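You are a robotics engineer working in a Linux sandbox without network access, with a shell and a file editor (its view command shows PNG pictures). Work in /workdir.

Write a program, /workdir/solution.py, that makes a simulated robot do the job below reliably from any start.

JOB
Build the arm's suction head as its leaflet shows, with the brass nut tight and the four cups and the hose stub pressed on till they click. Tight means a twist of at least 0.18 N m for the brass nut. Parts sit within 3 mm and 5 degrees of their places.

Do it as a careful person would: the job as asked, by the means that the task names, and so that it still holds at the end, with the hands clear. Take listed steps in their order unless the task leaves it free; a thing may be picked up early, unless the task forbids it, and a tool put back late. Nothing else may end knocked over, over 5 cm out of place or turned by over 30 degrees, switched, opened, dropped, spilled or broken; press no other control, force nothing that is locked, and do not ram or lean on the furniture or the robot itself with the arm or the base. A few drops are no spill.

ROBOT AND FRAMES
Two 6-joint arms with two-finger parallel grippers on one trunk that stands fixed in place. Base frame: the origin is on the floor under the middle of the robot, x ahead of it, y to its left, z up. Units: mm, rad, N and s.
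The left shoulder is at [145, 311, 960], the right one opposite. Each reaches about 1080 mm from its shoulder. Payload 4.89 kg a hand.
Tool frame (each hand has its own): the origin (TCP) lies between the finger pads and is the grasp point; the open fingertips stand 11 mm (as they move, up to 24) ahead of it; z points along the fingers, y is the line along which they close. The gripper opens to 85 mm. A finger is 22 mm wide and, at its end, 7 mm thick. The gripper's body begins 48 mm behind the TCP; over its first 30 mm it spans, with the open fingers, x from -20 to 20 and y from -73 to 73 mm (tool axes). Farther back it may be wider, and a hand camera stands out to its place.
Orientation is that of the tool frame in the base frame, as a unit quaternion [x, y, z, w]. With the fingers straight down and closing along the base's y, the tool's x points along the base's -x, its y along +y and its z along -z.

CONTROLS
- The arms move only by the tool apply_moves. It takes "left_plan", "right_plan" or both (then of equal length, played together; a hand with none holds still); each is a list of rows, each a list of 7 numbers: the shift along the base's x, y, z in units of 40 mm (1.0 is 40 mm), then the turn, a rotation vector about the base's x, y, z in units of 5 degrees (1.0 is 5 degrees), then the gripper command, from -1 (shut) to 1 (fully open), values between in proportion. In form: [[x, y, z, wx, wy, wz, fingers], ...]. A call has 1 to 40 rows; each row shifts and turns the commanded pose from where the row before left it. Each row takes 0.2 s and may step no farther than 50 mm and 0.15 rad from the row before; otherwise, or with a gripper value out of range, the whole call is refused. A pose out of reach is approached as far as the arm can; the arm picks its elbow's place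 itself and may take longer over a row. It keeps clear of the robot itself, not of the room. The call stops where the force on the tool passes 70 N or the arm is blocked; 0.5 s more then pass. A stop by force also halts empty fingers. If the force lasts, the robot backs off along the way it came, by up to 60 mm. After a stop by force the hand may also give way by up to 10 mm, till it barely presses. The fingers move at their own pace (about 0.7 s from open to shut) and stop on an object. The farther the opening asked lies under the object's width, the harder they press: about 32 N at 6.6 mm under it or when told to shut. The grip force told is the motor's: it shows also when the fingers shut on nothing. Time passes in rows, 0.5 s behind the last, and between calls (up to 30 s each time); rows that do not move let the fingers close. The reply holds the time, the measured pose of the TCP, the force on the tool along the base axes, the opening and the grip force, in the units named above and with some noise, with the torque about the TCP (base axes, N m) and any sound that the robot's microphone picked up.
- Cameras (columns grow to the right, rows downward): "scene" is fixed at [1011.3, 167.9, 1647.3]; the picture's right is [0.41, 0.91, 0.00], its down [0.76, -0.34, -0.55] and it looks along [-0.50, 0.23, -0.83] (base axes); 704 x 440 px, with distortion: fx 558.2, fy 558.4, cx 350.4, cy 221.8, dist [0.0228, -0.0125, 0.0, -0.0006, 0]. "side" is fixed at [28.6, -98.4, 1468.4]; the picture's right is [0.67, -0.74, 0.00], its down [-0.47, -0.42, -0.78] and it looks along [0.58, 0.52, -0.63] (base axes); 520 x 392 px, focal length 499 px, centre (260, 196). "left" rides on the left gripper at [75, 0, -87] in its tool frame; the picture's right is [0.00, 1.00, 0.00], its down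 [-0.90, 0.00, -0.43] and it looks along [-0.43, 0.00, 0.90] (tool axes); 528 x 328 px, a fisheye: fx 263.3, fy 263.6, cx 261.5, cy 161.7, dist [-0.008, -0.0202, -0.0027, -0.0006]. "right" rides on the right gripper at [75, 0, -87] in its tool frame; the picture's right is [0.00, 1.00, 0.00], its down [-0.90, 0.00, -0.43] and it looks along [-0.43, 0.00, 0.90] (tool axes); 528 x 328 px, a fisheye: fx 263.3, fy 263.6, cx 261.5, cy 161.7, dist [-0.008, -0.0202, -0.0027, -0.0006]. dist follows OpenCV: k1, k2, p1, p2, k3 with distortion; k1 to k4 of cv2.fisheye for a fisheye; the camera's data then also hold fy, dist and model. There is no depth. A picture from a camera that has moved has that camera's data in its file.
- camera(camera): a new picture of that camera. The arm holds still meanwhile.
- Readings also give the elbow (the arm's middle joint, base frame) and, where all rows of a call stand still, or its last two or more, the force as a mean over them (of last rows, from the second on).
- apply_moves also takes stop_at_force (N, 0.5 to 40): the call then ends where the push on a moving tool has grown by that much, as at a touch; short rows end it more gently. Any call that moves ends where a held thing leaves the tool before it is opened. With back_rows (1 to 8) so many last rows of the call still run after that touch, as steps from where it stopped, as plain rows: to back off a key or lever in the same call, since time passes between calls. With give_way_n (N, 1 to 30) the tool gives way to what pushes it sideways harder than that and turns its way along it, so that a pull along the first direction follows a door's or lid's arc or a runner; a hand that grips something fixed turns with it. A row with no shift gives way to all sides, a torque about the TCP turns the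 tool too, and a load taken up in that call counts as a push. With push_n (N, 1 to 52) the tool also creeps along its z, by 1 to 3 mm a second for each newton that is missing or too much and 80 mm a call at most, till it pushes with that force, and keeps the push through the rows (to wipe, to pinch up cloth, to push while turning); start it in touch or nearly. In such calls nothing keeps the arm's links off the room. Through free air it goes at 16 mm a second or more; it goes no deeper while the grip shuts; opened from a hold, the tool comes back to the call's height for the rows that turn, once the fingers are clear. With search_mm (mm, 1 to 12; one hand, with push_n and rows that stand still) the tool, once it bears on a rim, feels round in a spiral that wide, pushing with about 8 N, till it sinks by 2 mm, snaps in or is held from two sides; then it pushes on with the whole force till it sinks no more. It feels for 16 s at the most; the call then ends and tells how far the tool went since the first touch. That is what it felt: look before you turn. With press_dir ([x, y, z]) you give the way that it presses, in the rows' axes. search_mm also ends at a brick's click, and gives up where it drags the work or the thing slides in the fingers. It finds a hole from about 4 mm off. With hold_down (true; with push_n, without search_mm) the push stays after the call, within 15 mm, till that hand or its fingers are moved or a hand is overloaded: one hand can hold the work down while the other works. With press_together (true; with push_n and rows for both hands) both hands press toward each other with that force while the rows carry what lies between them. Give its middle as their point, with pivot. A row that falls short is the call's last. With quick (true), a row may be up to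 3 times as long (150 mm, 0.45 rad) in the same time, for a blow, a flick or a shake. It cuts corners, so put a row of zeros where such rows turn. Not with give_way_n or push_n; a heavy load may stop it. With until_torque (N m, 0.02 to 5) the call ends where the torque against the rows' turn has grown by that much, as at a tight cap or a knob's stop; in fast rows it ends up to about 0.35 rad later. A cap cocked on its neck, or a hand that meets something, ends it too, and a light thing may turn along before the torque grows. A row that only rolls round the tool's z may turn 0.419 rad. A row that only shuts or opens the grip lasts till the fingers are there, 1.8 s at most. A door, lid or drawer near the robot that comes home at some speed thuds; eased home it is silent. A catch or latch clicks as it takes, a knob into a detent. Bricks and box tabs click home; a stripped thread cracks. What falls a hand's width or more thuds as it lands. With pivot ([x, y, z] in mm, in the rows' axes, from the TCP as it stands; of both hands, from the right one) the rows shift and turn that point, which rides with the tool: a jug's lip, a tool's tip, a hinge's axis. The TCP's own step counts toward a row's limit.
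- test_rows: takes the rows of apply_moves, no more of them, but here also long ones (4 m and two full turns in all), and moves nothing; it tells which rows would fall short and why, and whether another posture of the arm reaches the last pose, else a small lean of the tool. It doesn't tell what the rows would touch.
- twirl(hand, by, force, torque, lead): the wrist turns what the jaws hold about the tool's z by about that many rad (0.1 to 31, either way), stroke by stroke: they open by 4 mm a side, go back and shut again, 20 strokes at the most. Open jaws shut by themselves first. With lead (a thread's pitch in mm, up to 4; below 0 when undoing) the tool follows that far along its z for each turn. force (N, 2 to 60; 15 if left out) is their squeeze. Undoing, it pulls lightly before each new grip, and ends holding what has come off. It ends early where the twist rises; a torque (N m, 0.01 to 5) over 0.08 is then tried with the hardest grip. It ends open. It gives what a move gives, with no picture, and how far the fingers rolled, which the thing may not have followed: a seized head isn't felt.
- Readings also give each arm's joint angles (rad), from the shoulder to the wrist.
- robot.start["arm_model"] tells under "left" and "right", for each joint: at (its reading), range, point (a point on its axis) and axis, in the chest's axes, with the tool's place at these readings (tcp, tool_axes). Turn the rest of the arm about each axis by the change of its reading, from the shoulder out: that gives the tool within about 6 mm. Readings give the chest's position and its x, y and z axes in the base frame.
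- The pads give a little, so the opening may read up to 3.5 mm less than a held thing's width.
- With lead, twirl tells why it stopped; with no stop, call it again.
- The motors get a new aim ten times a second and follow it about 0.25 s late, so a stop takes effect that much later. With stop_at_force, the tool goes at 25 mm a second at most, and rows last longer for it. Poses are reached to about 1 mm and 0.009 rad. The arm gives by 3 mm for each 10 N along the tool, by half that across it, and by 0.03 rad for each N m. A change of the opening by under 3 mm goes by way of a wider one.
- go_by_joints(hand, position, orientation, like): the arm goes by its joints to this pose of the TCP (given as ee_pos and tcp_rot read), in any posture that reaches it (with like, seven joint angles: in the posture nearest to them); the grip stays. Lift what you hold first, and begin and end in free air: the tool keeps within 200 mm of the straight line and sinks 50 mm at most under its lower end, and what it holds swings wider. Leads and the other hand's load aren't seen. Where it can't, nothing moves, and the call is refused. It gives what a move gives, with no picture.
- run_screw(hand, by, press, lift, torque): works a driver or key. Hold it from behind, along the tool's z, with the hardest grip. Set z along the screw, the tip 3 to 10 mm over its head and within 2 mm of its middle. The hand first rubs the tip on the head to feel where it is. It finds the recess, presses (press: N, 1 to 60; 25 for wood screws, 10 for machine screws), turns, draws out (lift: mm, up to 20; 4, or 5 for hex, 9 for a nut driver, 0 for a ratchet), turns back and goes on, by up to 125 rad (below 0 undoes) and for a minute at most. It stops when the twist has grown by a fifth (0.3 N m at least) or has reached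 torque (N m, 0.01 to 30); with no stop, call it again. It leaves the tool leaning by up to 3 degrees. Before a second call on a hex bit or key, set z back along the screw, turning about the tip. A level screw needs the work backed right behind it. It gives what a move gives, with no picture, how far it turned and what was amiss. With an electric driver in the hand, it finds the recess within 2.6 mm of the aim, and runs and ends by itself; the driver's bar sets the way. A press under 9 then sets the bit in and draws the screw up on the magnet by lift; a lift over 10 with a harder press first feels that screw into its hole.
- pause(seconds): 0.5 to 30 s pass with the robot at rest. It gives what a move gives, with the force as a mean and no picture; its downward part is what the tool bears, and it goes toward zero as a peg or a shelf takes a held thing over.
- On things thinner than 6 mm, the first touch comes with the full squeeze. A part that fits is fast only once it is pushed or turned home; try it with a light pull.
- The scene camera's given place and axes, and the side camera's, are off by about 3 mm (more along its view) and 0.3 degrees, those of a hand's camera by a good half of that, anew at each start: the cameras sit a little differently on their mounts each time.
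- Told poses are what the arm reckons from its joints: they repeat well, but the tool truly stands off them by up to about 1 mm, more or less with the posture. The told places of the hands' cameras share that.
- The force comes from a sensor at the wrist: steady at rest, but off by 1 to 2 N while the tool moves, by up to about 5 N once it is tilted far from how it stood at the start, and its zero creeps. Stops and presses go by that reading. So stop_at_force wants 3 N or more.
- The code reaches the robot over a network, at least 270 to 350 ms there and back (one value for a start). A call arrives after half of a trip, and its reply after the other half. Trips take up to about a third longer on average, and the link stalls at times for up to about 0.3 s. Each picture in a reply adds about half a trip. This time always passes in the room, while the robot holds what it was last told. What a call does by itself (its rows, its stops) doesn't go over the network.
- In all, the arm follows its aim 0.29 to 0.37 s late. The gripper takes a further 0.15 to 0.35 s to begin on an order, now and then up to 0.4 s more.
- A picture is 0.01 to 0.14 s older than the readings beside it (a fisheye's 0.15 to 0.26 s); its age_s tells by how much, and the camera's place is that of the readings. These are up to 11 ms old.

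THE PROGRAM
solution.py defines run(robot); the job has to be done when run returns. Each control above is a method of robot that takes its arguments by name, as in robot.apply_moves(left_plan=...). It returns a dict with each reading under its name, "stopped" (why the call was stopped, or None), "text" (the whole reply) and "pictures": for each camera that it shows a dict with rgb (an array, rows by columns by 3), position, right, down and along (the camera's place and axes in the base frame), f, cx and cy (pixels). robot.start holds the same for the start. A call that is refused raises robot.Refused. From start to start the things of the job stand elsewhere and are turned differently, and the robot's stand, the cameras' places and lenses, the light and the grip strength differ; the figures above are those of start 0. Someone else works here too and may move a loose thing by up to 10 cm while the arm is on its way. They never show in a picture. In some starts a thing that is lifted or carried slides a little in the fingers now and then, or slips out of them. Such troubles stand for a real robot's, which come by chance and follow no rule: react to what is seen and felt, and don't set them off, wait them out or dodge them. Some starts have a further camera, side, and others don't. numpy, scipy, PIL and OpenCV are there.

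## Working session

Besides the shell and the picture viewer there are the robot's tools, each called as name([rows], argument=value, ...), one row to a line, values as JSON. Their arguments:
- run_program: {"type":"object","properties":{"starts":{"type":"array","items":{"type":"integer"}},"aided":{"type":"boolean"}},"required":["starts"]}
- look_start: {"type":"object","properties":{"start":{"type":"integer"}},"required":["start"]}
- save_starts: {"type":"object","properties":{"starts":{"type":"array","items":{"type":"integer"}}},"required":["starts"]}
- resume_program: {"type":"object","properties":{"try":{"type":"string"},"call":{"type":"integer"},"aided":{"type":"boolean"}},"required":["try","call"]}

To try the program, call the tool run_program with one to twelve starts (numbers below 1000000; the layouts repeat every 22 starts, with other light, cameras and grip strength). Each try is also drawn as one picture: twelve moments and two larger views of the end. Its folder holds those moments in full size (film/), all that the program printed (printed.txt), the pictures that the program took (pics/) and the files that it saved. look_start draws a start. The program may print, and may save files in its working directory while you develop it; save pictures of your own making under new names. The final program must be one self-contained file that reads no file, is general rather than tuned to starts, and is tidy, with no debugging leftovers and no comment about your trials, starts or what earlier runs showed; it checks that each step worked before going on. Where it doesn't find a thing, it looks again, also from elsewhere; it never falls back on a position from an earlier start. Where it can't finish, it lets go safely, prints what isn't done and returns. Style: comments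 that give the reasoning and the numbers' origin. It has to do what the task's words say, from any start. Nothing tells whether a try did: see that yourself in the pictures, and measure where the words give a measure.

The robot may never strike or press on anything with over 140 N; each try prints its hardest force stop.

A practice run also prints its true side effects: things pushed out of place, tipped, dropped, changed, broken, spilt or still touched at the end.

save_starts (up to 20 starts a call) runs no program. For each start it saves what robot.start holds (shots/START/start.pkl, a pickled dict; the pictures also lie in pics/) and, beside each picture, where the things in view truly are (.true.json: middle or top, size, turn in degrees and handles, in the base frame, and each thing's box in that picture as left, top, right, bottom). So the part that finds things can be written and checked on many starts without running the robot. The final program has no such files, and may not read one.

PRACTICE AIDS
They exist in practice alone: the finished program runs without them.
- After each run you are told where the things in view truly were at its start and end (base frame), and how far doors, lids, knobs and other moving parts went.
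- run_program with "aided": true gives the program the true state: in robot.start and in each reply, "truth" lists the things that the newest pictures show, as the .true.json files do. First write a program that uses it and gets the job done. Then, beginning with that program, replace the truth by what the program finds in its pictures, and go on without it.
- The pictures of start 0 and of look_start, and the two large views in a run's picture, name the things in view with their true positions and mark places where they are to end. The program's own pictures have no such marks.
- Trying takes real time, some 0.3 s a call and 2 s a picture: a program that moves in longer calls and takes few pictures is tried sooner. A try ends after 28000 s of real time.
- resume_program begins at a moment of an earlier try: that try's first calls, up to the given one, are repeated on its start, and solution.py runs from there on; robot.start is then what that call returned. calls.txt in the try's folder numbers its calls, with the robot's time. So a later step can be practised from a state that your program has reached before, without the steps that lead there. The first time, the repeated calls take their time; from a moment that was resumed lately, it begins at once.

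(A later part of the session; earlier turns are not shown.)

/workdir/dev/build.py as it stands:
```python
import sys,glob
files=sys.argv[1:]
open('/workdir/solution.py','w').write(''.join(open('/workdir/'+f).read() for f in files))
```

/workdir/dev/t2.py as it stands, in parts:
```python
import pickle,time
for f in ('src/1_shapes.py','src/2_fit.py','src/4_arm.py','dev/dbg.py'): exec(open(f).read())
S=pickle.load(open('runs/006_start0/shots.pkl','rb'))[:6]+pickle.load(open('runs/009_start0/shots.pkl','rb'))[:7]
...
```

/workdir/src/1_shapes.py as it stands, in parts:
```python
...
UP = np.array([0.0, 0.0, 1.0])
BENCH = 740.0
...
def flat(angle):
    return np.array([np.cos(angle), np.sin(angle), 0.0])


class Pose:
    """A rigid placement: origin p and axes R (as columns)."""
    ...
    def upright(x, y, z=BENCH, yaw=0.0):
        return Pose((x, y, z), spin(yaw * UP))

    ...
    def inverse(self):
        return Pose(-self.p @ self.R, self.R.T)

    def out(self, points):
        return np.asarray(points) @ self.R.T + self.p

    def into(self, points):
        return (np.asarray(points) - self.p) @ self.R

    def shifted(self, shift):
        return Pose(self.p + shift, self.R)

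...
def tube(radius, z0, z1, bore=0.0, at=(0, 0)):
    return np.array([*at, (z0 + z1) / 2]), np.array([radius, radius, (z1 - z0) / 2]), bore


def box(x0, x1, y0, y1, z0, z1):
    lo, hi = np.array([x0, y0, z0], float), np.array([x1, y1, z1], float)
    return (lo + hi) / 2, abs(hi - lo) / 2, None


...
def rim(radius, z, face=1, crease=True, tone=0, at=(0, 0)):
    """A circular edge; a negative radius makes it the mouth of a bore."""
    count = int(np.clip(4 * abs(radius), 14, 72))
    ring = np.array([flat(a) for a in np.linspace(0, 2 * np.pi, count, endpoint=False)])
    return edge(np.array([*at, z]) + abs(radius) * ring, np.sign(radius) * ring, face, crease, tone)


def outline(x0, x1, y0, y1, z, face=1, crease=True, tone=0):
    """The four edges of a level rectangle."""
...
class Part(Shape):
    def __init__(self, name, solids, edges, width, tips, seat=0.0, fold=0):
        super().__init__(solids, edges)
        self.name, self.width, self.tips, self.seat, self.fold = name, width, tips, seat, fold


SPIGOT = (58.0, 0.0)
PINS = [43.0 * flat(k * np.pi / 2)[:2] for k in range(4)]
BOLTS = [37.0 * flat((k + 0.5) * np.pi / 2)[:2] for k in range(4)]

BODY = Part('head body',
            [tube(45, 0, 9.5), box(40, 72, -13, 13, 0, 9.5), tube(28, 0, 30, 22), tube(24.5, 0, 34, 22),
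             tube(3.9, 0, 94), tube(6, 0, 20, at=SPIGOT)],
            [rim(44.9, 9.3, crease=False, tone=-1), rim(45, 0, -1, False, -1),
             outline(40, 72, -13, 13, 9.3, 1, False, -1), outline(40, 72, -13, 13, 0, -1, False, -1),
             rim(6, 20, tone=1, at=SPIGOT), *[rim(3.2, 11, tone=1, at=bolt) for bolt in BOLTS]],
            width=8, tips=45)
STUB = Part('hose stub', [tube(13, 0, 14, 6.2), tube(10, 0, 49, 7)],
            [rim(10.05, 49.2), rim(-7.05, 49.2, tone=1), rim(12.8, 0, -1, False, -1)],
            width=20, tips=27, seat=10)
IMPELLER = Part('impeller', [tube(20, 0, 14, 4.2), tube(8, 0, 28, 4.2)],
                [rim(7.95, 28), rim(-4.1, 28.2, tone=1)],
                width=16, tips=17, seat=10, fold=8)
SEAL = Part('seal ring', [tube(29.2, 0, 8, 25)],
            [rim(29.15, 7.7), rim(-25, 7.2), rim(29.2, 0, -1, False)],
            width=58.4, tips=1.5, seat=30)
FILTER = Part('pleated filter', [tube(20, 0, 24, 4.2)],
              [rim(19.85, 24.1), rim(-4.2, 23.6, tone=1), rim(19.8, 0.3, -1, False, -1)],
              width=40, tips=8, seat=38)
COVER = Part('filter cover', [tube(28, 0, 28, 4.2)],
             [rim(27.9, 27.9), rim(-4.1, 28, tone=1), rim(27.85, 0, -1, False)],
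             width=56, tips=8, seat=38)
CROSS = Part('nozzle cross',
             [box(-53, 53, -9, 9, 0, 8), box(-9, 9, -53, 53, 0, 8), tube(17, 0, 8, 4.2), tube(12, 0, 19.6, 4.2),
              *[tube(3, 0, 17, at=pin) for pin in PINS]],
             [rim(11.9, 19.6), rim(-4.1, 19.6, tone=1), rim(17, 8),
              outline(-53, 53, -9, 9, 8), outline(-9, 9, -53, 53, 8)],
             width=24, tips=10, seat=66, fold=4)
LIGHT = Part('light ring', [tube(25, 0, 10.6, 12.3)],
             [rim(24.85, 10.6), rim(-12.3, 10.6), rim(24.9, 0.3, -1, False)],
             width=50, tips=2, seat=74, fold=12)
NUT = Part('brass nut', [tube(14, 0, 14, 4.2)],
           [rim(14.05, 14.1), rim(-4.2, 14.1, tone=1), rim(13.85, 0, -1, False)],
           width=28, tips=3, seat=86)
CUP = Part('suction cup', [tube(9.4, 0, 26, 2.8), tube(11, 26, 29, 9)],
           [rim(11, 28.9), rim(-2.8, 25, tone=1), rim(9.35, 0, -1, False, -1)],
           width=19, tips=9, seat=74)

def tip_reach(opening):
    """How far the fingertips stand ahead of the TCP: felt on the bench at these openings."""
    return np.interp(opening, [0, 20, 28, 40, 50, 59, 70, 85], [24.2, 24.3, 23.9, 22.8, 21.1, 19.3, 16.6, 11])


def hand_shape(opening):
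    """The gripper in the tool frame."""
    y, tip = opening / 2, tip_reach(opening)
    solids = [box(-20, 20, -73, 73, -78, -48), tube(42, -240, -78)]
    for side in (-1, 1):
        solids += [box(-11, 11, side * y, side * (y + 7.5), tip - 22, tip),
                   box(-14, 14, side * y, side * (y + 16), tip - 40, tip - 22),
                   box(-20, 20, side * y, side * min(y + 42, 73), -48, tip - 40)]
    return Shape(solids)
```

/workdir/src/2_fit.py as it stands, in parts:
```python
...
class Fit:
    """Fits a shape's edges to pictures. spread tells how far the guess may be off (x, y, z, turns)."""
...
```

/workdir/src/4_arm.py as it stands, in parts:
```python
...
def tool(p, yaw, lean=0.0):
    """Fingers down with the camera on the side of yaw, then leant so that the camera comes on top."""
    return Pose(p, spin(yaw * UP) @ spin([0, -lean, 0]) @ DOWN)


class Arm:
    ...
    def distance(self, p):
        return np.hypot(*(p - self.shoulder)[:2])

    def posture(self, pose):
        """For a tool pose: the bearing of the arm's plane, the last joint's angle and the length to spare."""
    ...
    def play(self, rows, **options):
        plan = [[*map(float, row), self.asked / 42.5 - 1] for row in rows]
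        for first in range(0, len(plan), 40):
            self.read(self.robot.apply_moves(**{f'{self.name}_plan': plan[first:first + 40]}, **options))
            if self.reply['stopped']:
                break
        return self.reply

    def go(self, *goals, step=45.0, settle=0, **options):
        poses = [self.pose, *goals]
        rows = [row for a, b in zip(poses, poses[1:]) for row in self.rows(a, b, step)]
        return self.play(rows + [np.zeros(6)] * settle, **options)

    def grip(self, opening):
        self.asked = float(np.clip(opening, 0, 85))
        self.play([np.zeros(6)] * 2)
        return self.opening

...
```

View /workdir/dev/a.png

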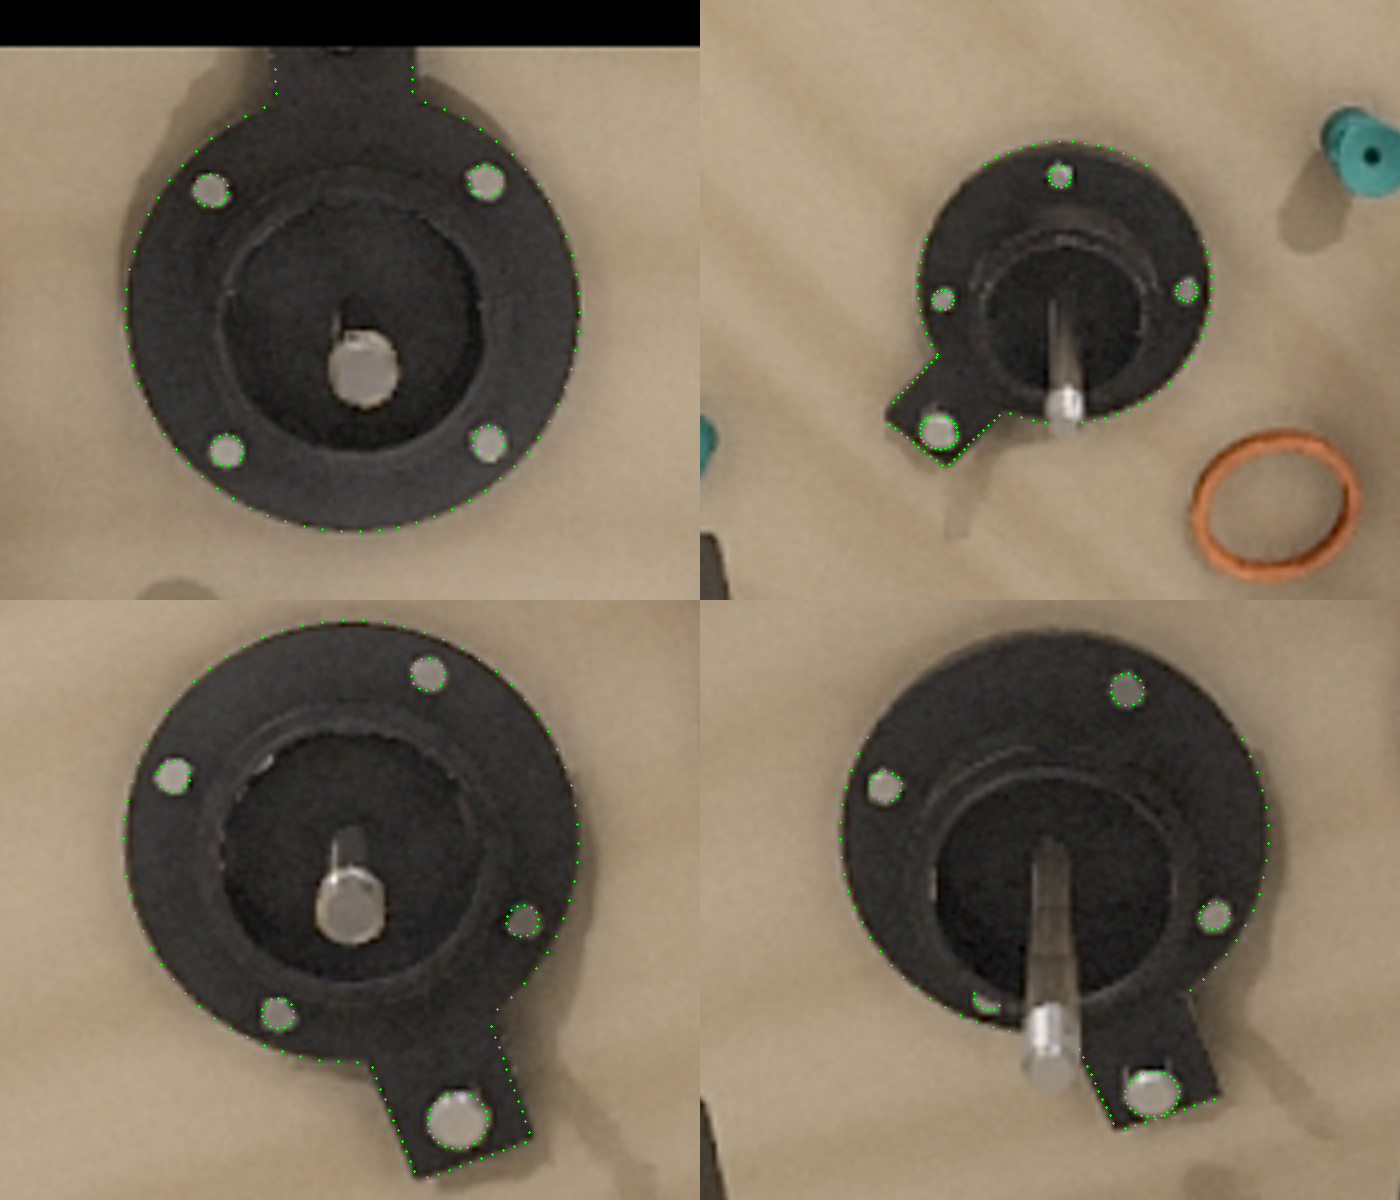

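```bash
cd /workdir; python - <<'E'
s=open('src/1_shapes.py').read()
a=s.index("BODY = Part("); b=s.index("STUB = Part(")
s=s[:a]+'''BODY = Part('head body',
            [tube(45, 0, 9.5), box(40, 72, -14, 14, 0, 9.5), tube(28, 0, 30, 22), tube(24.5, 0, 37, 22),
             tube(3.9, 0, 94), tube(6, 0, 20, at=SPIGOT)],
            [rim(44.9, 9.1, crease=False, tone=-1), rim(44.8, 0.8, -1, False, -1),
             outline(40, 72, -14, 14, 9.1, 1, False, -1),
             rim(6, 19.6, tone=1, at=SPIGOT), *[rim(3.25, 11.7, tone=1, at=bolt) for bolt in BOLTS]],
            width=8, tips=45, fold=1)
'''+s[b:]
s=s.replace('''    def __init__(self, name, solids, edges, width, tips, seat=0.0, fold=0):
        super().__init__(solids, edges)
        self.name, self.width, self.tips, self.seat, self.fold = name, width, tips, seat, fold
''','''    def __init__(self, name, solids, edges, width, tips, aside=0.0, mouth=94.0, seat=0.0, fold=0):
        super().__init__(solids, edges)
        self.name, self.width, self.tips, self.aside = name, width, tips, aside
        self.mouth, self.seat, self.fold = mouth, seat, fold
        grid = np.mgrid[-75:76:3, -75:76:3, self.height:0:-4].reshape(3, -1).T
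        self.skin = grid[abs(self.distance(grid) + 1) <= 2]
''')
s=s.replace("width=20, tips=27, seat=10)","width=20, tips=27, mouth=20, seat=10)")
s=s.replace("width=58.4, tips=1.5, seat=30)","width=4.2, tips=2.5, aside=26.9, mouth=37, seat=30)")
s=s.replace("width=24, tips=10, seat=66, fold=4)","width=24, tips=10, seat=66, fold=4)")
s=s.replace("width=50, tips=2, seat=74, fold=12)","width=50, tips=2, mouth=86, seat=74, fold=12)")
s=s.replace("width=19, tips=9, seat=74)","width=19, tips=9, mouth=83, seat=74)")
s=s.replace('''def hand_shape(opening):
    """The gripper in the tool frame."""''','''def hand_shape(opening, *more):
    """The gripper in the tool frame, with more solids if given."""''').replace("tube(42, -240, -78)]","tube(42, -240, -78), *more]")
open('src/1_shapes.py','w').write(s)
E
cat > src/5_job.py <<'E'


# ---------------------------------------------------------------- the job

CAMERA_CASE = box(40, 100, -26, 26, -130, -70)
ALL_ROUND = np.radians(np.arange(0, 360, 7.5))
CLEAR = BENCH + 112


class Trouble(Exception):
    pass


class Thing:
    def __init__(self, part, pose):
        self.part, self.pose = part, pose


def grasp(part, p, yaw, lean):
    pose = tool((0, 0, 0), yaw, lean)
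    pinch = p + part.tips * UP - part.aside * flat(yaw + np.pi / 2) - 3 * bool(lean) * flat(yaw)
    return pose.shifted(pinch - pose.out([-11 * bool(lean), 0, tip_reach(part.width)]))


class Job:
    def __init__(self, robot):
        self.robot = robot
        self.loose, self.fitted, self.body = [], [], None
        self.clutter = np.zeros((0, 3))

    def assembly(self):
        return [(BODY, self.body.pose)] + [(part, self.body.pose @ pose) for part, pose in self.fitted]

    def standing(self, but=None):
        return [(thing.part, thing.pose) for thing in self.loose if thing is not but] + self.assembly() * (but is not self.body)

    def best_pose(self, arm, poses, opening, but=None):
        points = np.vstack([self.clutter, *[pose.out(part.skin) for part, pose in self.standing(but)]])
        points = points[np.linalg.norm(points - poses[0].p, axis=1) < 260]
        hand, now, rated = hand_shape(opening, CAMERA_CASE), sum(arm.posture(arm.pose)[:2]), []
        for pose in poses:
            heading, roll, slack = arm.posture(pose)
            if abs(roll) < 2.95 and min(slack, arm.posture(pose.shifted(115 * UP))[2]) > 12:
                room = hand.distance(pose.into(points)).min(initial=12)
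                rated.append((room - 0.8 * abs(heading + roll - now) - 0.3 * roll ** 2, room, pose))
        if not rated:
            return None
        _, room, pose = max(rated, key=lambda r: r[0])
        note('pose', np.degrees(pose.yaw).round(), 'room', room)
        return pose if room > 1.5 else None

    def travel(self, arm, goal, below=25.0, **options):
        height = max(CLEAR + below, goal.p[2])
        start = arm.pose
        way = [start.shifted((height - start.p[2]) * UP)] if start.p[2] < height - 3 else []
        way.append(goal.shifted((height - goal.p[2]) * UP))
        arm.go(*way, settle=2, **options)

    def calibrate(self, arm):
        views, p = [], self.body.pose.p
        natural = arm.posture(tool(p, 0))[0] + np.pi
        for roll, height, back in ((0, 200, 0), (2.0, 140, 0), (2.0, 140, 55), (-2.0, 140, 55), (-2.0, 200, -20), (0, 140, 0)):
            arm.go(tool(p + height * UP - back * flat(natural + roll), natural + roll), settle=2)
            views.append(arm.look())
        fit = Fit(views, BODY, Fit(views[:1], BODY, self.body.pose, reach=8).pose, calibrate=True)
        arm.mount, self.body.pose = fit.mount, fit.pose
        note('calibrated', fit, fit.mount.round(4))

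    def pick(self, arm, thing):
        part = thing.part
        lean = np.radians(30) if part is SEAL else 0.0
        opening = min(part.width + 16, 85)
        pose = self.best_pose(arm, [grasp(part, thing.pose.p, yaw, lean) for yaw in ALL_ROUND], opening, thing)
        arm.asked = opening
        self.travel(arm, pose)
        fit = Fit([arm.look()], part, thing.pose, others=self.standing(thing), reach=8)
        note(part.name, fit)
        thing.pose = fit.pose
        pose = grasp(part, thing.pose.p, pose.yaw, lean)
        arm.go(pose.shifted((part.height - part.tips + 10) * UP))
        arm.go(pose, step=10, stop_at_force=5)
        arm.grip(0)
        view = arm.look()
        fit = Fit([view], part, thing.pose, others=self.standing(thing), reach=3)
        note('gripped', fit, Fit([view], part, fit.pose, np.array([3, 3, 3, .1, .1, .1]), reach=2))
        self.loose.remove(thing)
        return view.tool.inverse() @ fit.pose

    def seat_of(self, part, at):
        frame = self.body.pose
        if part is CUP:
            frame = frame @ dict(self.fitted)[CROSS]
        return Pose.upright(*frame.out([*at, 0])[:2], BENCH + part.seat, frame.yaw)

    def see_assembly(self, view, held=()):
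        fit = Fit([view], BODY, self.body.pose, others=[*self.assembly()[1:], *held], reach=3)
        note('body', fit)
        self.body.pose = fit.pose
        for k, (part, pose) in enumerate(self.fitted):
            if part is CROSS:
                others = [o for o in self.assembly() if o[0] is not CROSS]
                fit = Fit([view], CROSS, self.body.pose @ pose, np.array([1, 1, .5, 1e-3, 1e-3, .2]), others=[*others, *held], reach=2)
                note('cross', fit)
                self.fitted[k] = CROSS, self.body.pose.inverse() @ fit.pose

    def bring(self, arm, part, held, at):
        seat = self.seat_of(part, at)
        turns = np.arange(part.fold) * 2 * np.pi / part.fold if part is CROSS else ALL_ROUND
        pose = self.best_pose(arm, [seat @ Pose.upright(0, 0, 0, turn) @ held.inverse() for turn in turns], part.width + 8)
        below = -(pose.R @ held.p)[2]
        self.travel(arm, pose, below)
        if part.mouth < 94:
            self.see_assembly(arm.look(), [(part, arm.pose @ held)])
        pose = pose.shifted(self.seat_of(part, at).p - seat.p + (part.mouth + 7 - part.seat) * UP)
        arm.go(pose, settle=2)
        view = arm.look()
        fit = Fit([view], part, view.tool @ held, np.array([3, 3, 3, .1, .1, .1]), self.assembly(), reach=3)
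        still = Fit([view], part, view.tool @ held, np.array([3, 3, .01, .001, .001, .1]), self.assembly(), reach=3)
        note('held', (view.tool @ held).p.round(2), fit, '|', still)
        held = view.tool.inverse() @ (fit if fit.share > still.share + 0.1 else still).pose
        self.see_assembly(view, [(part, view.tool @ held)])
        shift = self.seat_of(part, at).p - (arm.pose @ held).p
        shift[2] = -4
        note('shift', shift.round(2))
        arm.go(arm.pose.shifted(shift))
        return held

    def lower(self, arm, part, held):
        def gap():
            return (arm.pose @ held).p[2] - BENCH - part.seat
        for attempt in range(3):
            arm.go(arm.pose.shifted(-(gap() + 4) * UP), step=8, stop_at_force=6)
            note('gap', gap())
            if gap() < (6 if part is SEAL else 3.5) or part is NUT or part is CUP:
                return
        arm.play([np.zeros(6)] * 3, push_n=10, search_mm=3)
        arm.go(arm.pose.shifted(-(gap() + 4) * UP), step=8, stop_at_force=6)
        note('gap', gap())

    def let_go(self, arm, part, held, at):
        pose = arm.pose @ held
        arm.grip(part.width + (4 if part is IMPELLER else 8))
        self.fitted.append((part, self.body.pose.inverse() @ Pose.upright(*self.seat_of(part, at).p, pose.yaw)))
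        self.travel(arm, arm.pose)
        view = arm.look()
        self.see_assembly(view)
        shapes = self.assembly()
        note('placed', Fit([view], *shapes[-1], np.array([2, 2, 3, .05, .05, .1]), shapes[:-1], reach=2), shapes[-1][1].p.round(2))

    def press(self, arm, part, held):
        for force in (8, 14, 20, 26):
            arm.play([np.zeros(6)] * 3, push_n=force)
            note('gap', (arm.pose @ held).p[2] - BENCH - part.seat)
        arm.go(arm.pose.shifted(10 * UP), step=1.5, stop_at_force=28)

    def screw(self, arm, held):
        for i in range(4):
            arm.read(self.robot.twirl(hand=arm.name, by=12.6, force=15, torque=0.06, lead=1.25))
            note('gap', (arm.pose @ held).p[2] - BENCH - NUT.seat)
            if 'twist' in str(arm.reply['stopped']) + arm.reply['text']:
                break

    def build(self, arm):
        self.calibrate(arm)
        for part, at in [(STUB, SPIGOT), *[(p, (0, 0)) for p in (IMPELLER, SEAL, FILTER, COVER, CROSS, LIGHT, NUT)],
                         *[(CUP, pin) for pin in PINS[:1]]]:
            thing = next(t for t in self.loose if t.part is part)
            note('=====', part.name)
            held = self.pick(arm, thing)
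            held = self.bring(arm, part, held, at)
            self.lower(arm, part, held)
            if part in (STUB, CUP):
                self.press(arm, part, held)
            if part is NUT:
                self.screw(arm, held)
            self.let_go(arm, part, held, at)
E
cat > dev/debug.py <<'E'


import pickle
SHOTS = []
CALLS = [0]
def note(*a):
    print('   ', *[round(float(x), 2) if isinstance(x, (float, np.floating)) else x for x in a])
_read, _look = Arm.read, Arm.look
def read(self, r):
    _read(self, r)
    n = self.name
    if r.get('t', 0) > 0:
        CALLS[0] += 1
        extra = ' '.join(l.split('; the commanded')[0][:200] for l in r['text'].split('\n') if not l.startswith(('left', 'right', 'chest', 't:')))
        print(f"#{CALLS[0]} t={r['t']:.0f} {n[0]} p={self.pose.p.round(1)} y={np.degrees(self.pose.yaw):.0f} F={self.force} T={r[n+'_ft_torque'][2]} w={self.opening} ff={r[n+'_finger_force']}", extra)
    return r
def look(self):
    v = _look(self)
    CALLS[0] += 1
    SHOTS.append(dict(v.lens, tag=f'#{CALLS[0]}', width=self.opening, mount=self.mount))
    pickle.dump(SHOTS, open('shots.pkl', 'wb'))
    print(f'#{CALLS[0]} shot {len(SHOTS)-1}')
    return v
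Arm.read, Arm.look = read, look
E
cat > dev/aided.py <<'E'


def run(robot):
    job = Job(robot)
    names = {p.name: p for p in (BODY, STUB, IMPELLER, SEAL, FILTER, COVER, CROSS, LIGHT, NUT, CUP)}
    T = robot.start['truth']
    for o in T['things'] if isinstance(T, dict) else T:
        if o['name'] in names:
            part, a = names[o['name']], np.radians(o['yaw'])
            thing = Thing(part, Pose.upright(*(np.array(o['centre']) - 13.5 * flat(a) * (part is BODY))[:2], yaw=a))
            if part is BODY: job.body = thing
            elif all(np.linalg.norm(t.pose.p - thing.pose.p) > 5 for t in job.loose): job.loose.append(thing)
    arm = min([Arm(robot, n) for n in ('left', 'right')], key=lambda a: a.distance(job.body.pose.p))
    job.build(arm)
E
python dev/build.py src/1_shapes.py src/2_fit.py src/4_arm.py src/5_job.py dev/debug.py dev/aided.py; time python solution.py
```

```text
real	0m0.575s
user	0m0.495s
sys	0m0.125s
```

run_program(starts=[22], aided=true)

```text
start 22: the program crashed; ended at 67 s after 38 calls; force stops 0; side effects: head fan is still touched; picture: runs/020_start22/film.png
truly, at the start (base frame, mm): head body middle [522.0, 460.0, 787.0], turned 92.0 degrees; impeller middle [703.0, 461.0, 754.0], turned 33.0 degrees; pleated filter middle [791.0, 464.0, 752.0], turned -141.0 degrees; seal ring middle [413.0, 452.0, 744.0], turned 1.0 degrees; filter cover middle [685.0, 586.0, 754.0], turned 51.0 degrees; nozzle cross middle [316.0, 596.0, 750.0], turned -95.0 degrees; light ring middle [629.0, 352.0, 745.0], turned 165.0 degrees; brass nut middle [787.0, 375.0, 747.0], turned 80.0 degrees; suction cup middle [495.0, 351.0, 754.0], turned 9.0 degrees; suction cup middle [324.0, 381.0, 754.0], turned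 -80.0 degrees; suction cup middle [758.0, 593.0, 754.0], turned -58.0 degrees; suction cup middle [576.0, 577.0, 754.0], turned -73.0 degrees; hose stub middle [796.0, 663.0, 764.0], turned -29.0 degrees; suction head leaflet middle [541.0, 841.0, 873.0], turned 0.0 degrees
truly, at the end (base frame, mm): head body middle [522.0, 460.0, 787.0], turned 92.0 degrees; impeller middle [703.0, 461.0, 754.0], turned 34.0 degrees; pleated filter middle [791.0, 464.0, 752.0], turned -141.0 degrees; seal ring middle [413.0, 452.0, 744.0], turned 1.0 degrees; filter cover middle [685.0, 586.0, 754.0], turned 51.0 degrees; nozzle cross middle [316.0, 596.0, 750.0], turned -95.0 degrees; light ring middle [629.0, 352.0, 745.0], turned 165.0 degrees; brass nut middle [787.0, 375.0, 747.0], turned 80.0 degrees; suction cup middle [495.0, 351.0, 754.0], turned 9.0 degrees; suction cup middle [324.0, 381.0, 754.0], turned -80.0 degrees; suction cup middle [758.0, 593.0, 754.0], turned -58.0 degrees; suction cup middle [576.0, 577.0, 754.0], turned -73.0 degrees; hose stub middle [520.0, 504.0, 774.0], turned 18.0 degrees; yellow heat sink middle [862.0, 448.0, 748.0], turned 0.0 degrees; red heat sink middle [862.0, 520.0, 748.0], turned 0.0 degrees; purple heat sink middle [862.0, 592.0, 748.0], turned 0.0 degrees
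7.2 tilt 0.3 share 0.55/76 err [0.18 0.13 0.01]
    body [521.8  448.34 740.  ] yaw 92.0 tilt 0.0 share 0.80/119 err [0.11 0.11 0.  ]
    shift [ 0.37  0.39 -4.  ]
#23 t=43 l p=[519.6 506.3 814.5] y=-111 F=[ 0.3 -0.6  1. ] T=0.01 w=18.9 ff=30.7 
#24 t=45 l p=[519.2 506.4 800.8] y=-111 F=[0.3 0.  0.4] T=-0.03 w=18.9 ff=30.8 heard: snap stopped in row 3 (left hand): the force on the tool changed by as much as was asked
    gap -0.26
#25 t=46 l p=[519.2 506.4 800.8] y=-111 F=[-1.2 -0.8  7.9] T=-0.02 w=18.9 ff=30.8 
    gap -0.26
#26 t=48 l p=[519.2 506.4 800.8] y=-111 F=[-2.6 -0.9 13.3] T=-0.03 w=18.9 ff=30.8 
    gap -0.26
#27 t=50 l p=[519.3 506.5 800.8] y=-112 F=[-3.7 -1.6 21.6] T=-0.04 w=18.9 ff=30.7 
    gap -0.26
#28 t=51 l p=[519.4 506.3 800. ] y=-112 F=[-4.3 -1.6 24.7] T=-0.04 w=18.9 ff=30.9 
    gap -1.06
#29 t=54 l p=[519.2 506.3 800. ] y=-111 F=[-0.2 -0.1 -1.6] T=-0.01 w=18.9 ff=30.8 
#30 t=56 l p=[519.3 506.3 801.3] y=-111 F=[0.5 0.2 0.3] T=0.01 w=28.4 ff=0.0 
#31 t=58 l p=[519.  506.4 877.2] y=-111 F=[ 0.3  0.  -0.8] T=0.0 w=28.4 ff=0.0 
#32 shot 10
    body [521.2  447.86 740.  ] yaw 92.5 tilt 0.0 share 0.90/126 err [0.12 0.14 0.  ]
    placed [518.97 505.91 749.66] yaw 17.7 tilt 0.8 share 0.68/82 err [1.46 1.53 1.7 ] [518.7  505.81 750.  ]
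    ===== impeller
    pose -112.0 room 12.0
#33 t=60 l p=[703.4 460.8 876.1] y=-113 F=[-0.4  0.2  0.3] T=0.01 w=32.5 ff=0.1 
#34 shot 11
    impeller [702.05 462.56 740.  ] yaw 33.0 tilt 0.0 share 0.83/47 err [0.23 0.23 0.  ]
#35 t=62 l p=[701.9 462.7 803.1] y=-112 F=[0.2 0.2 0.7] T=0.0 w=32.5 ff=0.0 
#36 t=64 l p=[701.5 462.6 781.3] y=-113 F=[0.  0.6 0.8] T=0.03 w=32.5 ff=0.1 
#37 t=66 l p=[701.4 462.5 781.2] y=-113 F=[0.  0.5 0.6] T=0.02 w=15.6 ff=30.8 
#38 shot 12
    gripped [702.48 463.14 740.  ] yaw 33.0 tilt 0.0 share 0.57/42 err [0.19 0.19 0.  ] [702.53 463.03 738.37] yaw 32.9 tilt 3.8 share 0.83/41 err [1.37 1.89 1.81]
    pose -136.0 room -0.44
Traceback (most recent call last):
  File "solution.py", line 648, in run
    job.build(arm)
    ~~~~~~~~~^^^^^
  File "solution.py", line 604, in build
    held = self.bring(arm, part, held, at)
  File "solution.py", line 544, in bring
    below = -(pose.R @ held.p)[2]
              ^^^^^^
AttributeError: 'NoneType' object has no attribute 'R'
```

```bash
cd /workdir; cat $(ls -d runs/* | tail -1)/printed.txt | grep -v shot
```

```text
#1 t=2 l p=[522.2 446.6 939.7] y=-160 F=[-0.3  1.  -0.2] T=0.0 w=85.2 ff=0.0 
#3 t=7 l p=[522.8 446.4 880.2] y=-45 F=[0.3 0.2 0.5] T=0.0 w=85.2 ff=0.0 
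#5 t=10 l p=[483.7 485.2 880.4] y=-45 F=[-0.2  0.  -0.5] T=0.0 w=85.2 ff=0.0 
#7 t=18 l p=[518.5 393.2 880. ] y=85 F=[-0.1  0.6 -0.4] T=0.0 w=85.2 ff=0.0 
#9 t=20 l p=[524.  466.3 939.8] y=85 F=[-0.4 -0.5 -0.6] T=-0.02 w=85.2 ff=0.1 
#11 t=25 l p=[522.4 445.8 879.9] y=-160 F=[ 0.3  0.3 -0.3] T=0.01 w=85.2 ff=0.0 
    calibrated [521.45 448.42 740.  ] yaw 92.0 tilt 0.0 share 0.92/856 err [0.07 0.06 0.  ] [-1.0324e+00  3.5860e-01 -4.6397e+00 -2.0000e-03  1.5000e-03 -3.3000e-03]
    ===== hose stub
    pose -158.0 room 12.0
#13 t=28 l p=[795.4 663.1 876.6] y=-158 F=[-0.3  0.   0. ] T=0.0 w=36.0 ff=0.0 
    hose stub [794.86 665.07 740.  ] yaw -29.0 tilt 0.0 share 0.82/83 err [0.16 0.17 0.  ]
#15 t=30 l p=[795.1 665.1 823.7] y=-158 F=[0.1 0.4 0.4] T=0.02 w=36.0 ff=0.1 
#16 t=33 l p=[795.  665.4 791.3] y=-158 F=[-0.3  0.2  0.6] T=0.02 w=36.0 ff=0.1 
#17 t=34 l p=[794.9 665.5 791.3] y=-158 F=[ 0.  -0.5  0.5] T=0.01 w=18.9 ff=30.9 
    gripped [795.56 664.89 740.  ] yaw -29.0 tilt 0.0 share 0.74/76 err [0.12 0.15 0.  ] [795.14 664.88 740.08] yaw -29.0 tilt 0.5 share 0.75/77 err [0.41 0.34 0.7 ]
    pose -112.0 room 12.0
#19 t=39 l p=[518.3 505.5 902.8] y=-111 F=[0.1 0.1 0. ] T=0.01 w=18.9 ff=30.4 
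    body [521.17 448.23 740.  ] yaw 92.1 tilt 0.0 share 0.96/166 err [0.13 0.13 0.  ]
#21 t=41 l p=[519.  505.6 818.1] y=-111 F=[0.1 0.4 0.7] T=0.0 w=18.9 ff=30.6 
    held [519.37 505.71 767.14] [520.31 506.07 766.78] yaw 17.2 tilt 1.1 share 0.59/76 err [0.94 1.93 1.22] | [519.38 505.82 767.14] yaw 17.2 tilt 0.3 share 0.55/76 err [0.18 0.13 0.01]
    body [521.8  448.34 740.  ] yaw 92.0 tilt 0.0 share 0.80/119 err [0.11 0.11 0.  ]
    shift [ 0.37  0.39 -4.  ]
#23 t=43 l p=[519.6 506.3 814.5] y=-111 F=[ 0.3 -0.6  1. ] T=0.01 w=18.9 ff=30.7 
#24 t=45 l p=[519.2 506.4 800.8] y=-111 F=[0.3 0.  0.4] T=-0.03 w=18.9 ff=30.8 heard: snap stopped in row 3 (left hand): the force on the tool changed by as much as was asked
    gap -0.26
#25 t=46 l p=[519.2 506.4 800.8] y=-111 F=[-1.2 -0.8  7.9] T=-0.02 w=18.9 ff=30.8 
    gap -0.26
#26 t=48 l p=[519.2 506.4 800.8] y=-111 F=[-2.6 -0.9 13.3] T=-0.03 w=18.9 ff=30.8 
    gap -0.26
#27 t=50 l p=[519.3 506.5 800.8] y=-112 F=[-3.7 -1.6 21.6] T=-0.04 w=18.9 ff=30.7 
    gap -0.26
#28 t=51 l p=[519.4 506.3 800. ] y=-112 F=[-4.3 -1.6 24.7] T=-0.04 w=18.9 ff=30.9 
    gap -1.06
#29 t=54 l p=[519.2 506.3 800. ] y=-111 F=[-0.2 -0.1 -1.6] T=-0.01 w=18.9 ff=30.8 
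#30 t=56 l p=[519.3 506.3 801.3] y=-111 F=[0.5 0.2 0.3] T=0.01 w=28.4 ff=0.0 
#31 t=58 l p=[519.  506.4 877.2] y=-111 F=[ 0.3  0.  -0.8] T=0.0 w=28.4 ff=0.0 
    body [521.2  447.86 740.  ] yaw 92.5 tilt 0.0 share 0.90/126 err [0.12 0.14 0.  ]
    placed [518.97 505.91 749.66] yaw 17.7 tilt 0.8 share 0.68/82 err [1.46 1.53 1.7 ] [518.7  505.81 750.  ]
    ===== impeller
    pose -112.0 room 12.0
#33 t=60 l p=[703.4 460.8 876.1] y=-113 F=[-0.4  0.2  0.3] T=0.01 w=32.5 ff=0.1 
    impeller [702.05 462.56 740.  ] yaw 33.0 tilt 0.0 share 0.83/47 err [0.23 0.23 0.  ]
#35 t=62 l p=[701.9 462.7 803.1] y=-112 F=[0.2 0.2 0.7] T=0.0 w=32.5 ff=0.0 
#36 t=64 l p=[701.5 462.6 781.3] y=-113 F=[0.  0.6 0.8] T=0.03 w=32.5 ff=0.1 
#37 t=66 l p=[701.4 462.5 781.2] y=-113 F=[0.  0.5 0.6] T=0.02 w=15.6 ff=30.8 
    gripped [702.48 463.14 740.  ] yaw 33.0 tilt 0.0 share 0.57/42 err [0.19 0.19 0.  ] [702.53 463.03 738.37] yaw 32.9 tilt 3.8 share 0.83/41 err [1.37 1.89 1.81]
    pose -136.0 room -0.44
Traceback (most recent call last):
  File "solution.py", line 648, in run
    job.build(arm)
    ~~~~~~~~~^^^^^
  File "solution.py", line 604, in build
    held = self.bring(arm, part, held, at)
  File "solution.py", line 544, in bring
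    below = -(pose.R @ held.p)[2]
              ^^^^^^
AttributeError: 'NoneType' object has no attribute 'R'
```

```bash
cd /workdir; python - <<'E'
s=open('src/5_job.py').read()
s=s.replace("return pose if room > 1.5 else None","return pose")
s=s.replace('''        for force in (8, 14, 20, 26):
            arm.play([np.zeros(6)] * 3, push_n=force)
            note('gap', (arm.pose @ held).p[2] - BENCH - part.seat)
        arm.go(arm.pose.shifted(10 * UP), step=1.5, stop_at_force=28)
''','''        for force in (12, 20, 26):
            if 'snap' in arm.reply['text']:
                break
            arm.play([np.zeros(6)] * 3, push_n=force)
            note('gap', (arm.pose @ held).p[2] - BENCH - part.seat)
''')
open('src/5_job.py','w').write(s)
E
python dev/build.py src/1_shapes.py src/2_fit.py src/4_arm.py src/5_job.py dev/debug.py dev/aided.py
```

```text
(no output)
```

run_program(starts=[22,7], aided=true)

```text
start 22: the program ran to its end; ended at 425 s after 152 calls; force stops 0; side effects: none; picture: runs/021_start22/film.png
truly, at the start (base frame, mm): head body middle [522.0, 460.0, 787.0], turned 92.0 degrees; impeller middle [703.0, 461.0, 754.0], turned 33.0 degrees; pleated filter middle [791.0, 464.0, 752.0], turned -141.0 degrees; seal ring middle [413.0, 452.0, 744.0], turned 1.0 degrees; filter cover middle [685.0, 586.0, 754.0], turned 51.0 degrees; nozzle cross middle [316.0, 596.0, 750.0], turned -95.0 degrees; light ring middle [629.0, 352.0, 745.0], turned 165.0 degrees; brass nut middle [787.0, 375.0, 747.0], turned 80.0 degrees; suction cup middle [495.0, 351.0, 754.0], turned 9.0 degrees; suction cup middle [324.0, 381.0, 754.0], turned -80.0 degrees; suction cup middle [758.0, 593.0, 754.0], turned -58.0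 degrees; suction cup middle [576.0, 577.0, 754.0], turned -73.0 degrees; hose stub middle [796.0, 663.0, 764.0], turned -29.0 degrees; suction head leaflet middle [541.0, 841.0, 873.0], turned 0.0 degrees
truly, at the end (base frame, mm): head body middle [534.0, 452.0, 787.0], turned 36.0 degrees; impeller middle [524.0, 444.0, 764.0], turned -46.0 degrees; pleated filter middle [523.0, 443.0, 790.0], turned 163.0 degrees; seal ring middle [524.0, 443.0, 774.0], turned -98.0 degrees; filter cover middle [523.0, 444.0, 792.0], turned 21.0 degrees; nozzle cross middle [524.0, 444.0, 816.0], turned -142.0 degrees; light ring middle [524.0, 444.0, 819.0], turned 107.0 degrees; brass nut middle [524.0, 444.0, 833.0], turned 43.0 degrees; suction cup middle [490.0, 362.0, 750.0], turned 12.0 degrees; suction cup middle [324.0, 381.0, 754.0], turned -80.0 degrees; suction cup middle [758.0, 593.0, 754.0], turned -58.0 degrees; suction cup middle [576.0, 577.0, 754.0], turned -73.0 degrees; hose stub middle [570.0, 478.0, 774.0], turned -39.0 degrees; yellow heat sink middle [862.0, 448.0, 748.0], turned 0.0 degrees; red heat sink middle [862.0, 520.0, 748.0], turned 0.0 degrees; purple heat sink middle [862.0, 592.0, 748.0], turned 0.0 degrees
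6 share 0.80/90 err [0.47 0.47 0.9 ] [515.93 445.7  826.  ]
    ===== suction cup
    pose -128.0 room 12.0
#135 t=399 l p=[494.7 350.9 877.1] y=-128 F=[0.3 0.6 0.6] T=0.0 w=35.2 ff=0.1 
#136 shot 41
    suction cup [494.2  353.42 740.  ] yaw 9.0 tilt 0.0 share 0.78/69 err [0.19 0.21 0.  ]
#137 t=401 l p=[494.2 353.5 803.5] y=-128 F=[0.2 0.3 0.1] T=0.01 w=35.2 ff=0.1 
#138 t=403 l p=[494.3 353.7 772.8] y=-128 F=[-0.1  0.4  0.6] T=0.0 w=35.2 ff=0.1 
#139 t=405 l p=[494.3 353.7 772.7] y=-128 F=[-0.1  0.9  0.4] T=0.01 w=19.6 ff=30.5 
#140 shot 42
    gripped [494.88 354.01 740.  ] yaw 9.0 tilt 0.0 share 0.83/52 err [0.15 0.16 0.  ] [495.   353.63 740.18] yaw 9.0 tilt 1.1 share 0.85/52 err [0.41 0.43 0.74]
    pose -90.0 room 7.89
#141 t=409 l p=[517.1 402.6 884.1] y=-90 F=[-0.4 -0.2  0.2] T=0.0 w=19.6 ff=31.0 
#142 shot 43
    body [519.13 447.56 740.  ] yaw 97.2 tilt 0.0 share 0.50/68 err [0.31 0.26 0.  ]
    cross [518.72 448.67 806.6 ] yaw -82.6 tilt 0.0 share 0.19/47 err [0.34 0.98 0.47]
#143 t=411 l p=[523.6 405.2 862.8] y=-90 F=[ 0.   0.2 -0.1] T=0.0 w=19.6 ff=31.2 
#144 shot 44
    held [524.08 406.11 830.44] [524.5  405.66 830.99] yaw 46.7 tilt 1.3 share 0.81/52 err [0.38 0.55 0.79] | [524.   406.35 830.44] yaw 46.7 tilt 0.1 share 0.75/52 err [0.17 0.15 0.01]
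    body [519.3  447.53 740.  ] yaw 96.0 tilt 0.0 share 0.43/70 err [0.29 0.25 0.  ]
    cross [518.52 449.32 806.7 ] yaw -84.5 tilt 0.0 share 0.45/22 err [0.38 0.42 0.49]
    shift [-1.36  0.16 -4.  ]
#145 t=413 l p=[523.4 405.5 859.3] y=-90 F=[-0.1 -0.2  0.5] T=0.0 w=19.6 ff=31.1 
#146 t=415 l p=[523.  404.7 845.2] y=-90 F=[ 0.   0.4 -0.1] T=0.0 w=19.6 ff=30.8 stopped in row 3 (left hand): the force on the tool changed by as much as was asked
    gap -1.46
#147 t=416 l p=[522.8 404.7 841.2] y=-90 F=[-5.9 -2.9 16.7] T=0.04 w=19.6 ff=31.3 
    gap -5.46
#148 t=418 l p=[523.  404.5 841.1] y=-90 F=[-6.  -1.1 20.6] T=0.05 w=19.6 ff=30.9 
    gap -5.55
#149 t=420 l p=[522.9 404.6 840.9] y=-90 F=[-5.1 -2.1 25.1] T=0.02 w=19.6 ff=31.0 
    gap -5.75
#150 t=422 l p=[522.8 404.8 841.2] y=-90 F=[-0.2  0.1  0.4] T=-0.01 w=27.2 ff=0.0 
#151 t=424 l p=[522.8 404.9 867.2] y=-90 F=[ 0.6  0.4 -0.3] T=-0.02 w=27.2 ff=0.0 
#152 shot 45
    body [522.43 445.48 740.  ] yaw 96.0 tilt 0.0 share 0.35/71 err [0.34 0.25 0.  ]
    cross [521.72 448.14 806.81] yaw -83.4 tilt 0.0 share 0.22/27 err [0.94 0.46 0.49]
    placed [526.1  403.23 813.99] yaw 46.9 tilt 0.6 share 0.26/65 err [0.91 0.89 1.56] [525.78 404.48 814.  ]

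start 7: the program ran to its end; ended at 426 s after 149 calls; force stops 0; side effects: none; picture: runs/021_start7/film.png
truly, at the start (base frame, mm): head body middle [661.0, 449.0, 787.0], turned -138.0 degrees; impeller middle [633.0, 176.0, 754.0], turned -34.0 degrees; pleated filter middle [867.0, 431.0, 752.0], turned -82.0 degrees; seal ring middle [656.0, 255.0, 744.0], turned 84.0 degrees; filter cover middle [420.0, 219.0, 754.0], turned 0.0 degrees; nozzle cross middle [475.0, 521.0, 750.0], turned -15.0 degrees; light ring middle [827.0, 351.0, 745.0], turned 15.0 degrees; brass nut middle [546.0, 360.0, 747.0], turned 47.0 degrees; suction cup middle [803.0, 460.0, 754.0], turned -170.0 degrees; suction cup middle [405.0, 412.0, 754.0], turned 129.0 degrees; suction cup middle [585.0, 296.0, 754.0], turned 6.0 degrees; suction cup middle [642.0, 317.0, 754.0], turned 178.0 degrees; hose stub middle [723.0, 283.0, 764.0], turned 19.0 degrees; suction head leaflet middle [614.0, 699.0, 873.0], turned 0.0 degrees
truly, at the end (base frame, mm): head body middle [657.0, 453.0, 787.0], turned -155.0 degrees; impeller middle [669.0, 458.0, 764.0], turned -66.0 degrees; pleated filter middle [669.0, 458.0, 790.0], turned -95.0 degrees; seal ring middle [669.0, 459.0, 774.0], turned 51.0 degrees; filter cover middle [669.0, 458.0, 792.0], turned 9.0 degrees; nozzle cross middle [669.0, 458.0, 816.0], turned -66.0 degrees; light ring middle [669.0, 458.0, 819.0], turned 18.0 degrees; brass nut middle [669.0, 458.0, 833.0], turned 62.0 degrees; suction cup middle [758.0, 452.0, 750.0], turned -67.0 degrees; suction cup middle [405.0, 412.0, 754.0], turned 129.0 degrees; suction cup middle [585.0, 296.0, 754.0], turned 6.0 degrees; suction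 cup middle [642.0, 317.0, 754.0], turned 178.0 degrees; hose stub middle [617.0, 433.0, 774.0], turned 3.0 degrees; purple heat sink middle [912.0, 442.0, 748.0], turned 0.0 degrees; red heat sink middle [912.0, 370.0, 748.0], turned 0.0 degrees; blue heat sink middle [912.0, 514.0, 748.0], turned 0.0 degrees
err [0.38 0.47 0.78] [668.87 457.76 826.  ]
    ===== suction cup
    pose -128.0 room 12.0
#132 t=400 l p=[803.  459.7 876.4] y=-127 F=[-0.8 -0.3  1.1] T=0.01 w=36.1 ff=0.1 
#133 shot 41
    suction cup [803.03 459.48 740.  ] yaw -170.0 tilt 0.0 share 0.84/69 err [0.18 0.19 0.  ]
#134 t=402 l p=[803.  460.3 804.1] y=-128 F=[ 0.4 -0.3  0.7] T=0.0 w=36.1 ff=0.1 
#135 t=404 l p=[802.8 459.2 773.6] y=-128 F=[-0.3  0.3  1.3] T=0.01 w=35.7 ff=0.0 
#136 t=406 l p=[802.8 459.2 773.5] y=-128 F=[0.1 0.  1.1] T=0.0 w=19.8 ff=41.3 
#137 shot 42
    gripped [803.33 460.06 740.  ] yaw -170.0 tilt 0.0 share 0.81/54 err [0.14 0.14 0.  ] [803.21 459.72 740.48] yaw -170.0 tilt 0.4 share 0.80/54 err [0.39 0.43 0.71]
    pose -52.0 room 8.38
#138 t=410 l p=[697.8 424.4 884.6] y=-52 F=[ 0.3 -0.1  0.6] T=0.01 w=19.8 ff=40.5 
#139 shot 43
    body [669.15 457.46 740.  ] yaw -140.0 tilt 0.0 share 0.46/68 err [0.28 0.28 0.  ]
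    cross [669.11 457.16 806.45] yaw -49.1 tilt 0.0 share 0.33/51 err [0.45 0.49 0.45]
#140 t=412 l p=[697.8 424.  863.6] y=-51 F=[-0.4  0.5  1.2] T=0.02 w=19.8 ff=40.5 
#141 shot 44
    held [696.94 424.46 830.32] [697.08 424.74 830.1 ] yaw -93.7 tilt 1.1 share 0.69/54 err [0.42 0.81 0.87] | [696.99 424.53 830.32] yaw -93.8 tilt 0.4 share 0.72/53 err [0.15 0.18 0.01]
    body [669.1  457.55 740.  ] yaw -140.0 tilt 0.0 share 0.41/68 err [0.26 0.26 0.  ]
    cross [668.76 457.18 806.46] yaw -49.2 tilt 0.0 share 0.46/24 err [0.53 0.6  0.46]
    shift [-0.03  0.13 -4.  ]
#142 t=414 l p=[697.5 424.  859.4] y=-51 F=[-0.2  0.   1. ] T=0.01 w=19.8 ff=41.1 
#143 t=416 l p=[698.1 424.4 854.1] y=-51 F=[-0.3 -0.1  0.3] T=0.0 w=19.8 ff=40.4 stopped in row 3 (left hand): the force on the tool changed by as much as was asked
    gap 6.82
#144 t=418 l p=[697.7 423.8 847.1] y=-51 F=[-0.6  0.2  6. ] T=0.0 w=19.8 ff=40.7 
    gap -0.18
#145 t=419 l p=[697.9 423.7 846.9] y=-51 F=[-3.1  0.3 19.6] T=0.01 w=19.8 ff=40.4 
    gap -0.37
#146 t=421 l p=[697.9 423.8 846.9] y=-51 F=[-3.4 -1.9 26.4] T=0.03 w=19.8 ff=40.4 
    gap -0.38
#147 t=424 l p=[698. 424. 847.] y=-51 F=[-0.3 -0.2  0.7] T=0.01 w=27.0 ff=0.1 
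#148 t=426 l p=[697.9 424.  865.9] y=-51 F=[-0.1  0.4  0.6] T=0.0 w=27.0 ff=0.0 
#149 shot 45
    body [669.17 457.14 740.  ] yaw -143.8 tilt 0.0 share 0.44/68 err [0.27 0.26 0.  ]
    cross [667.62 456.14 806.46] yaw -52.1 tilt 0.0 share 0.43/21 err [0.45 0.52 0.49]
    placed [694.83 422.51 812.84] yaw -97.6 tilt 1.1 share 0.25/57 err [1.03 0.94 1.68] [694.69 422.46 814.  ]
```

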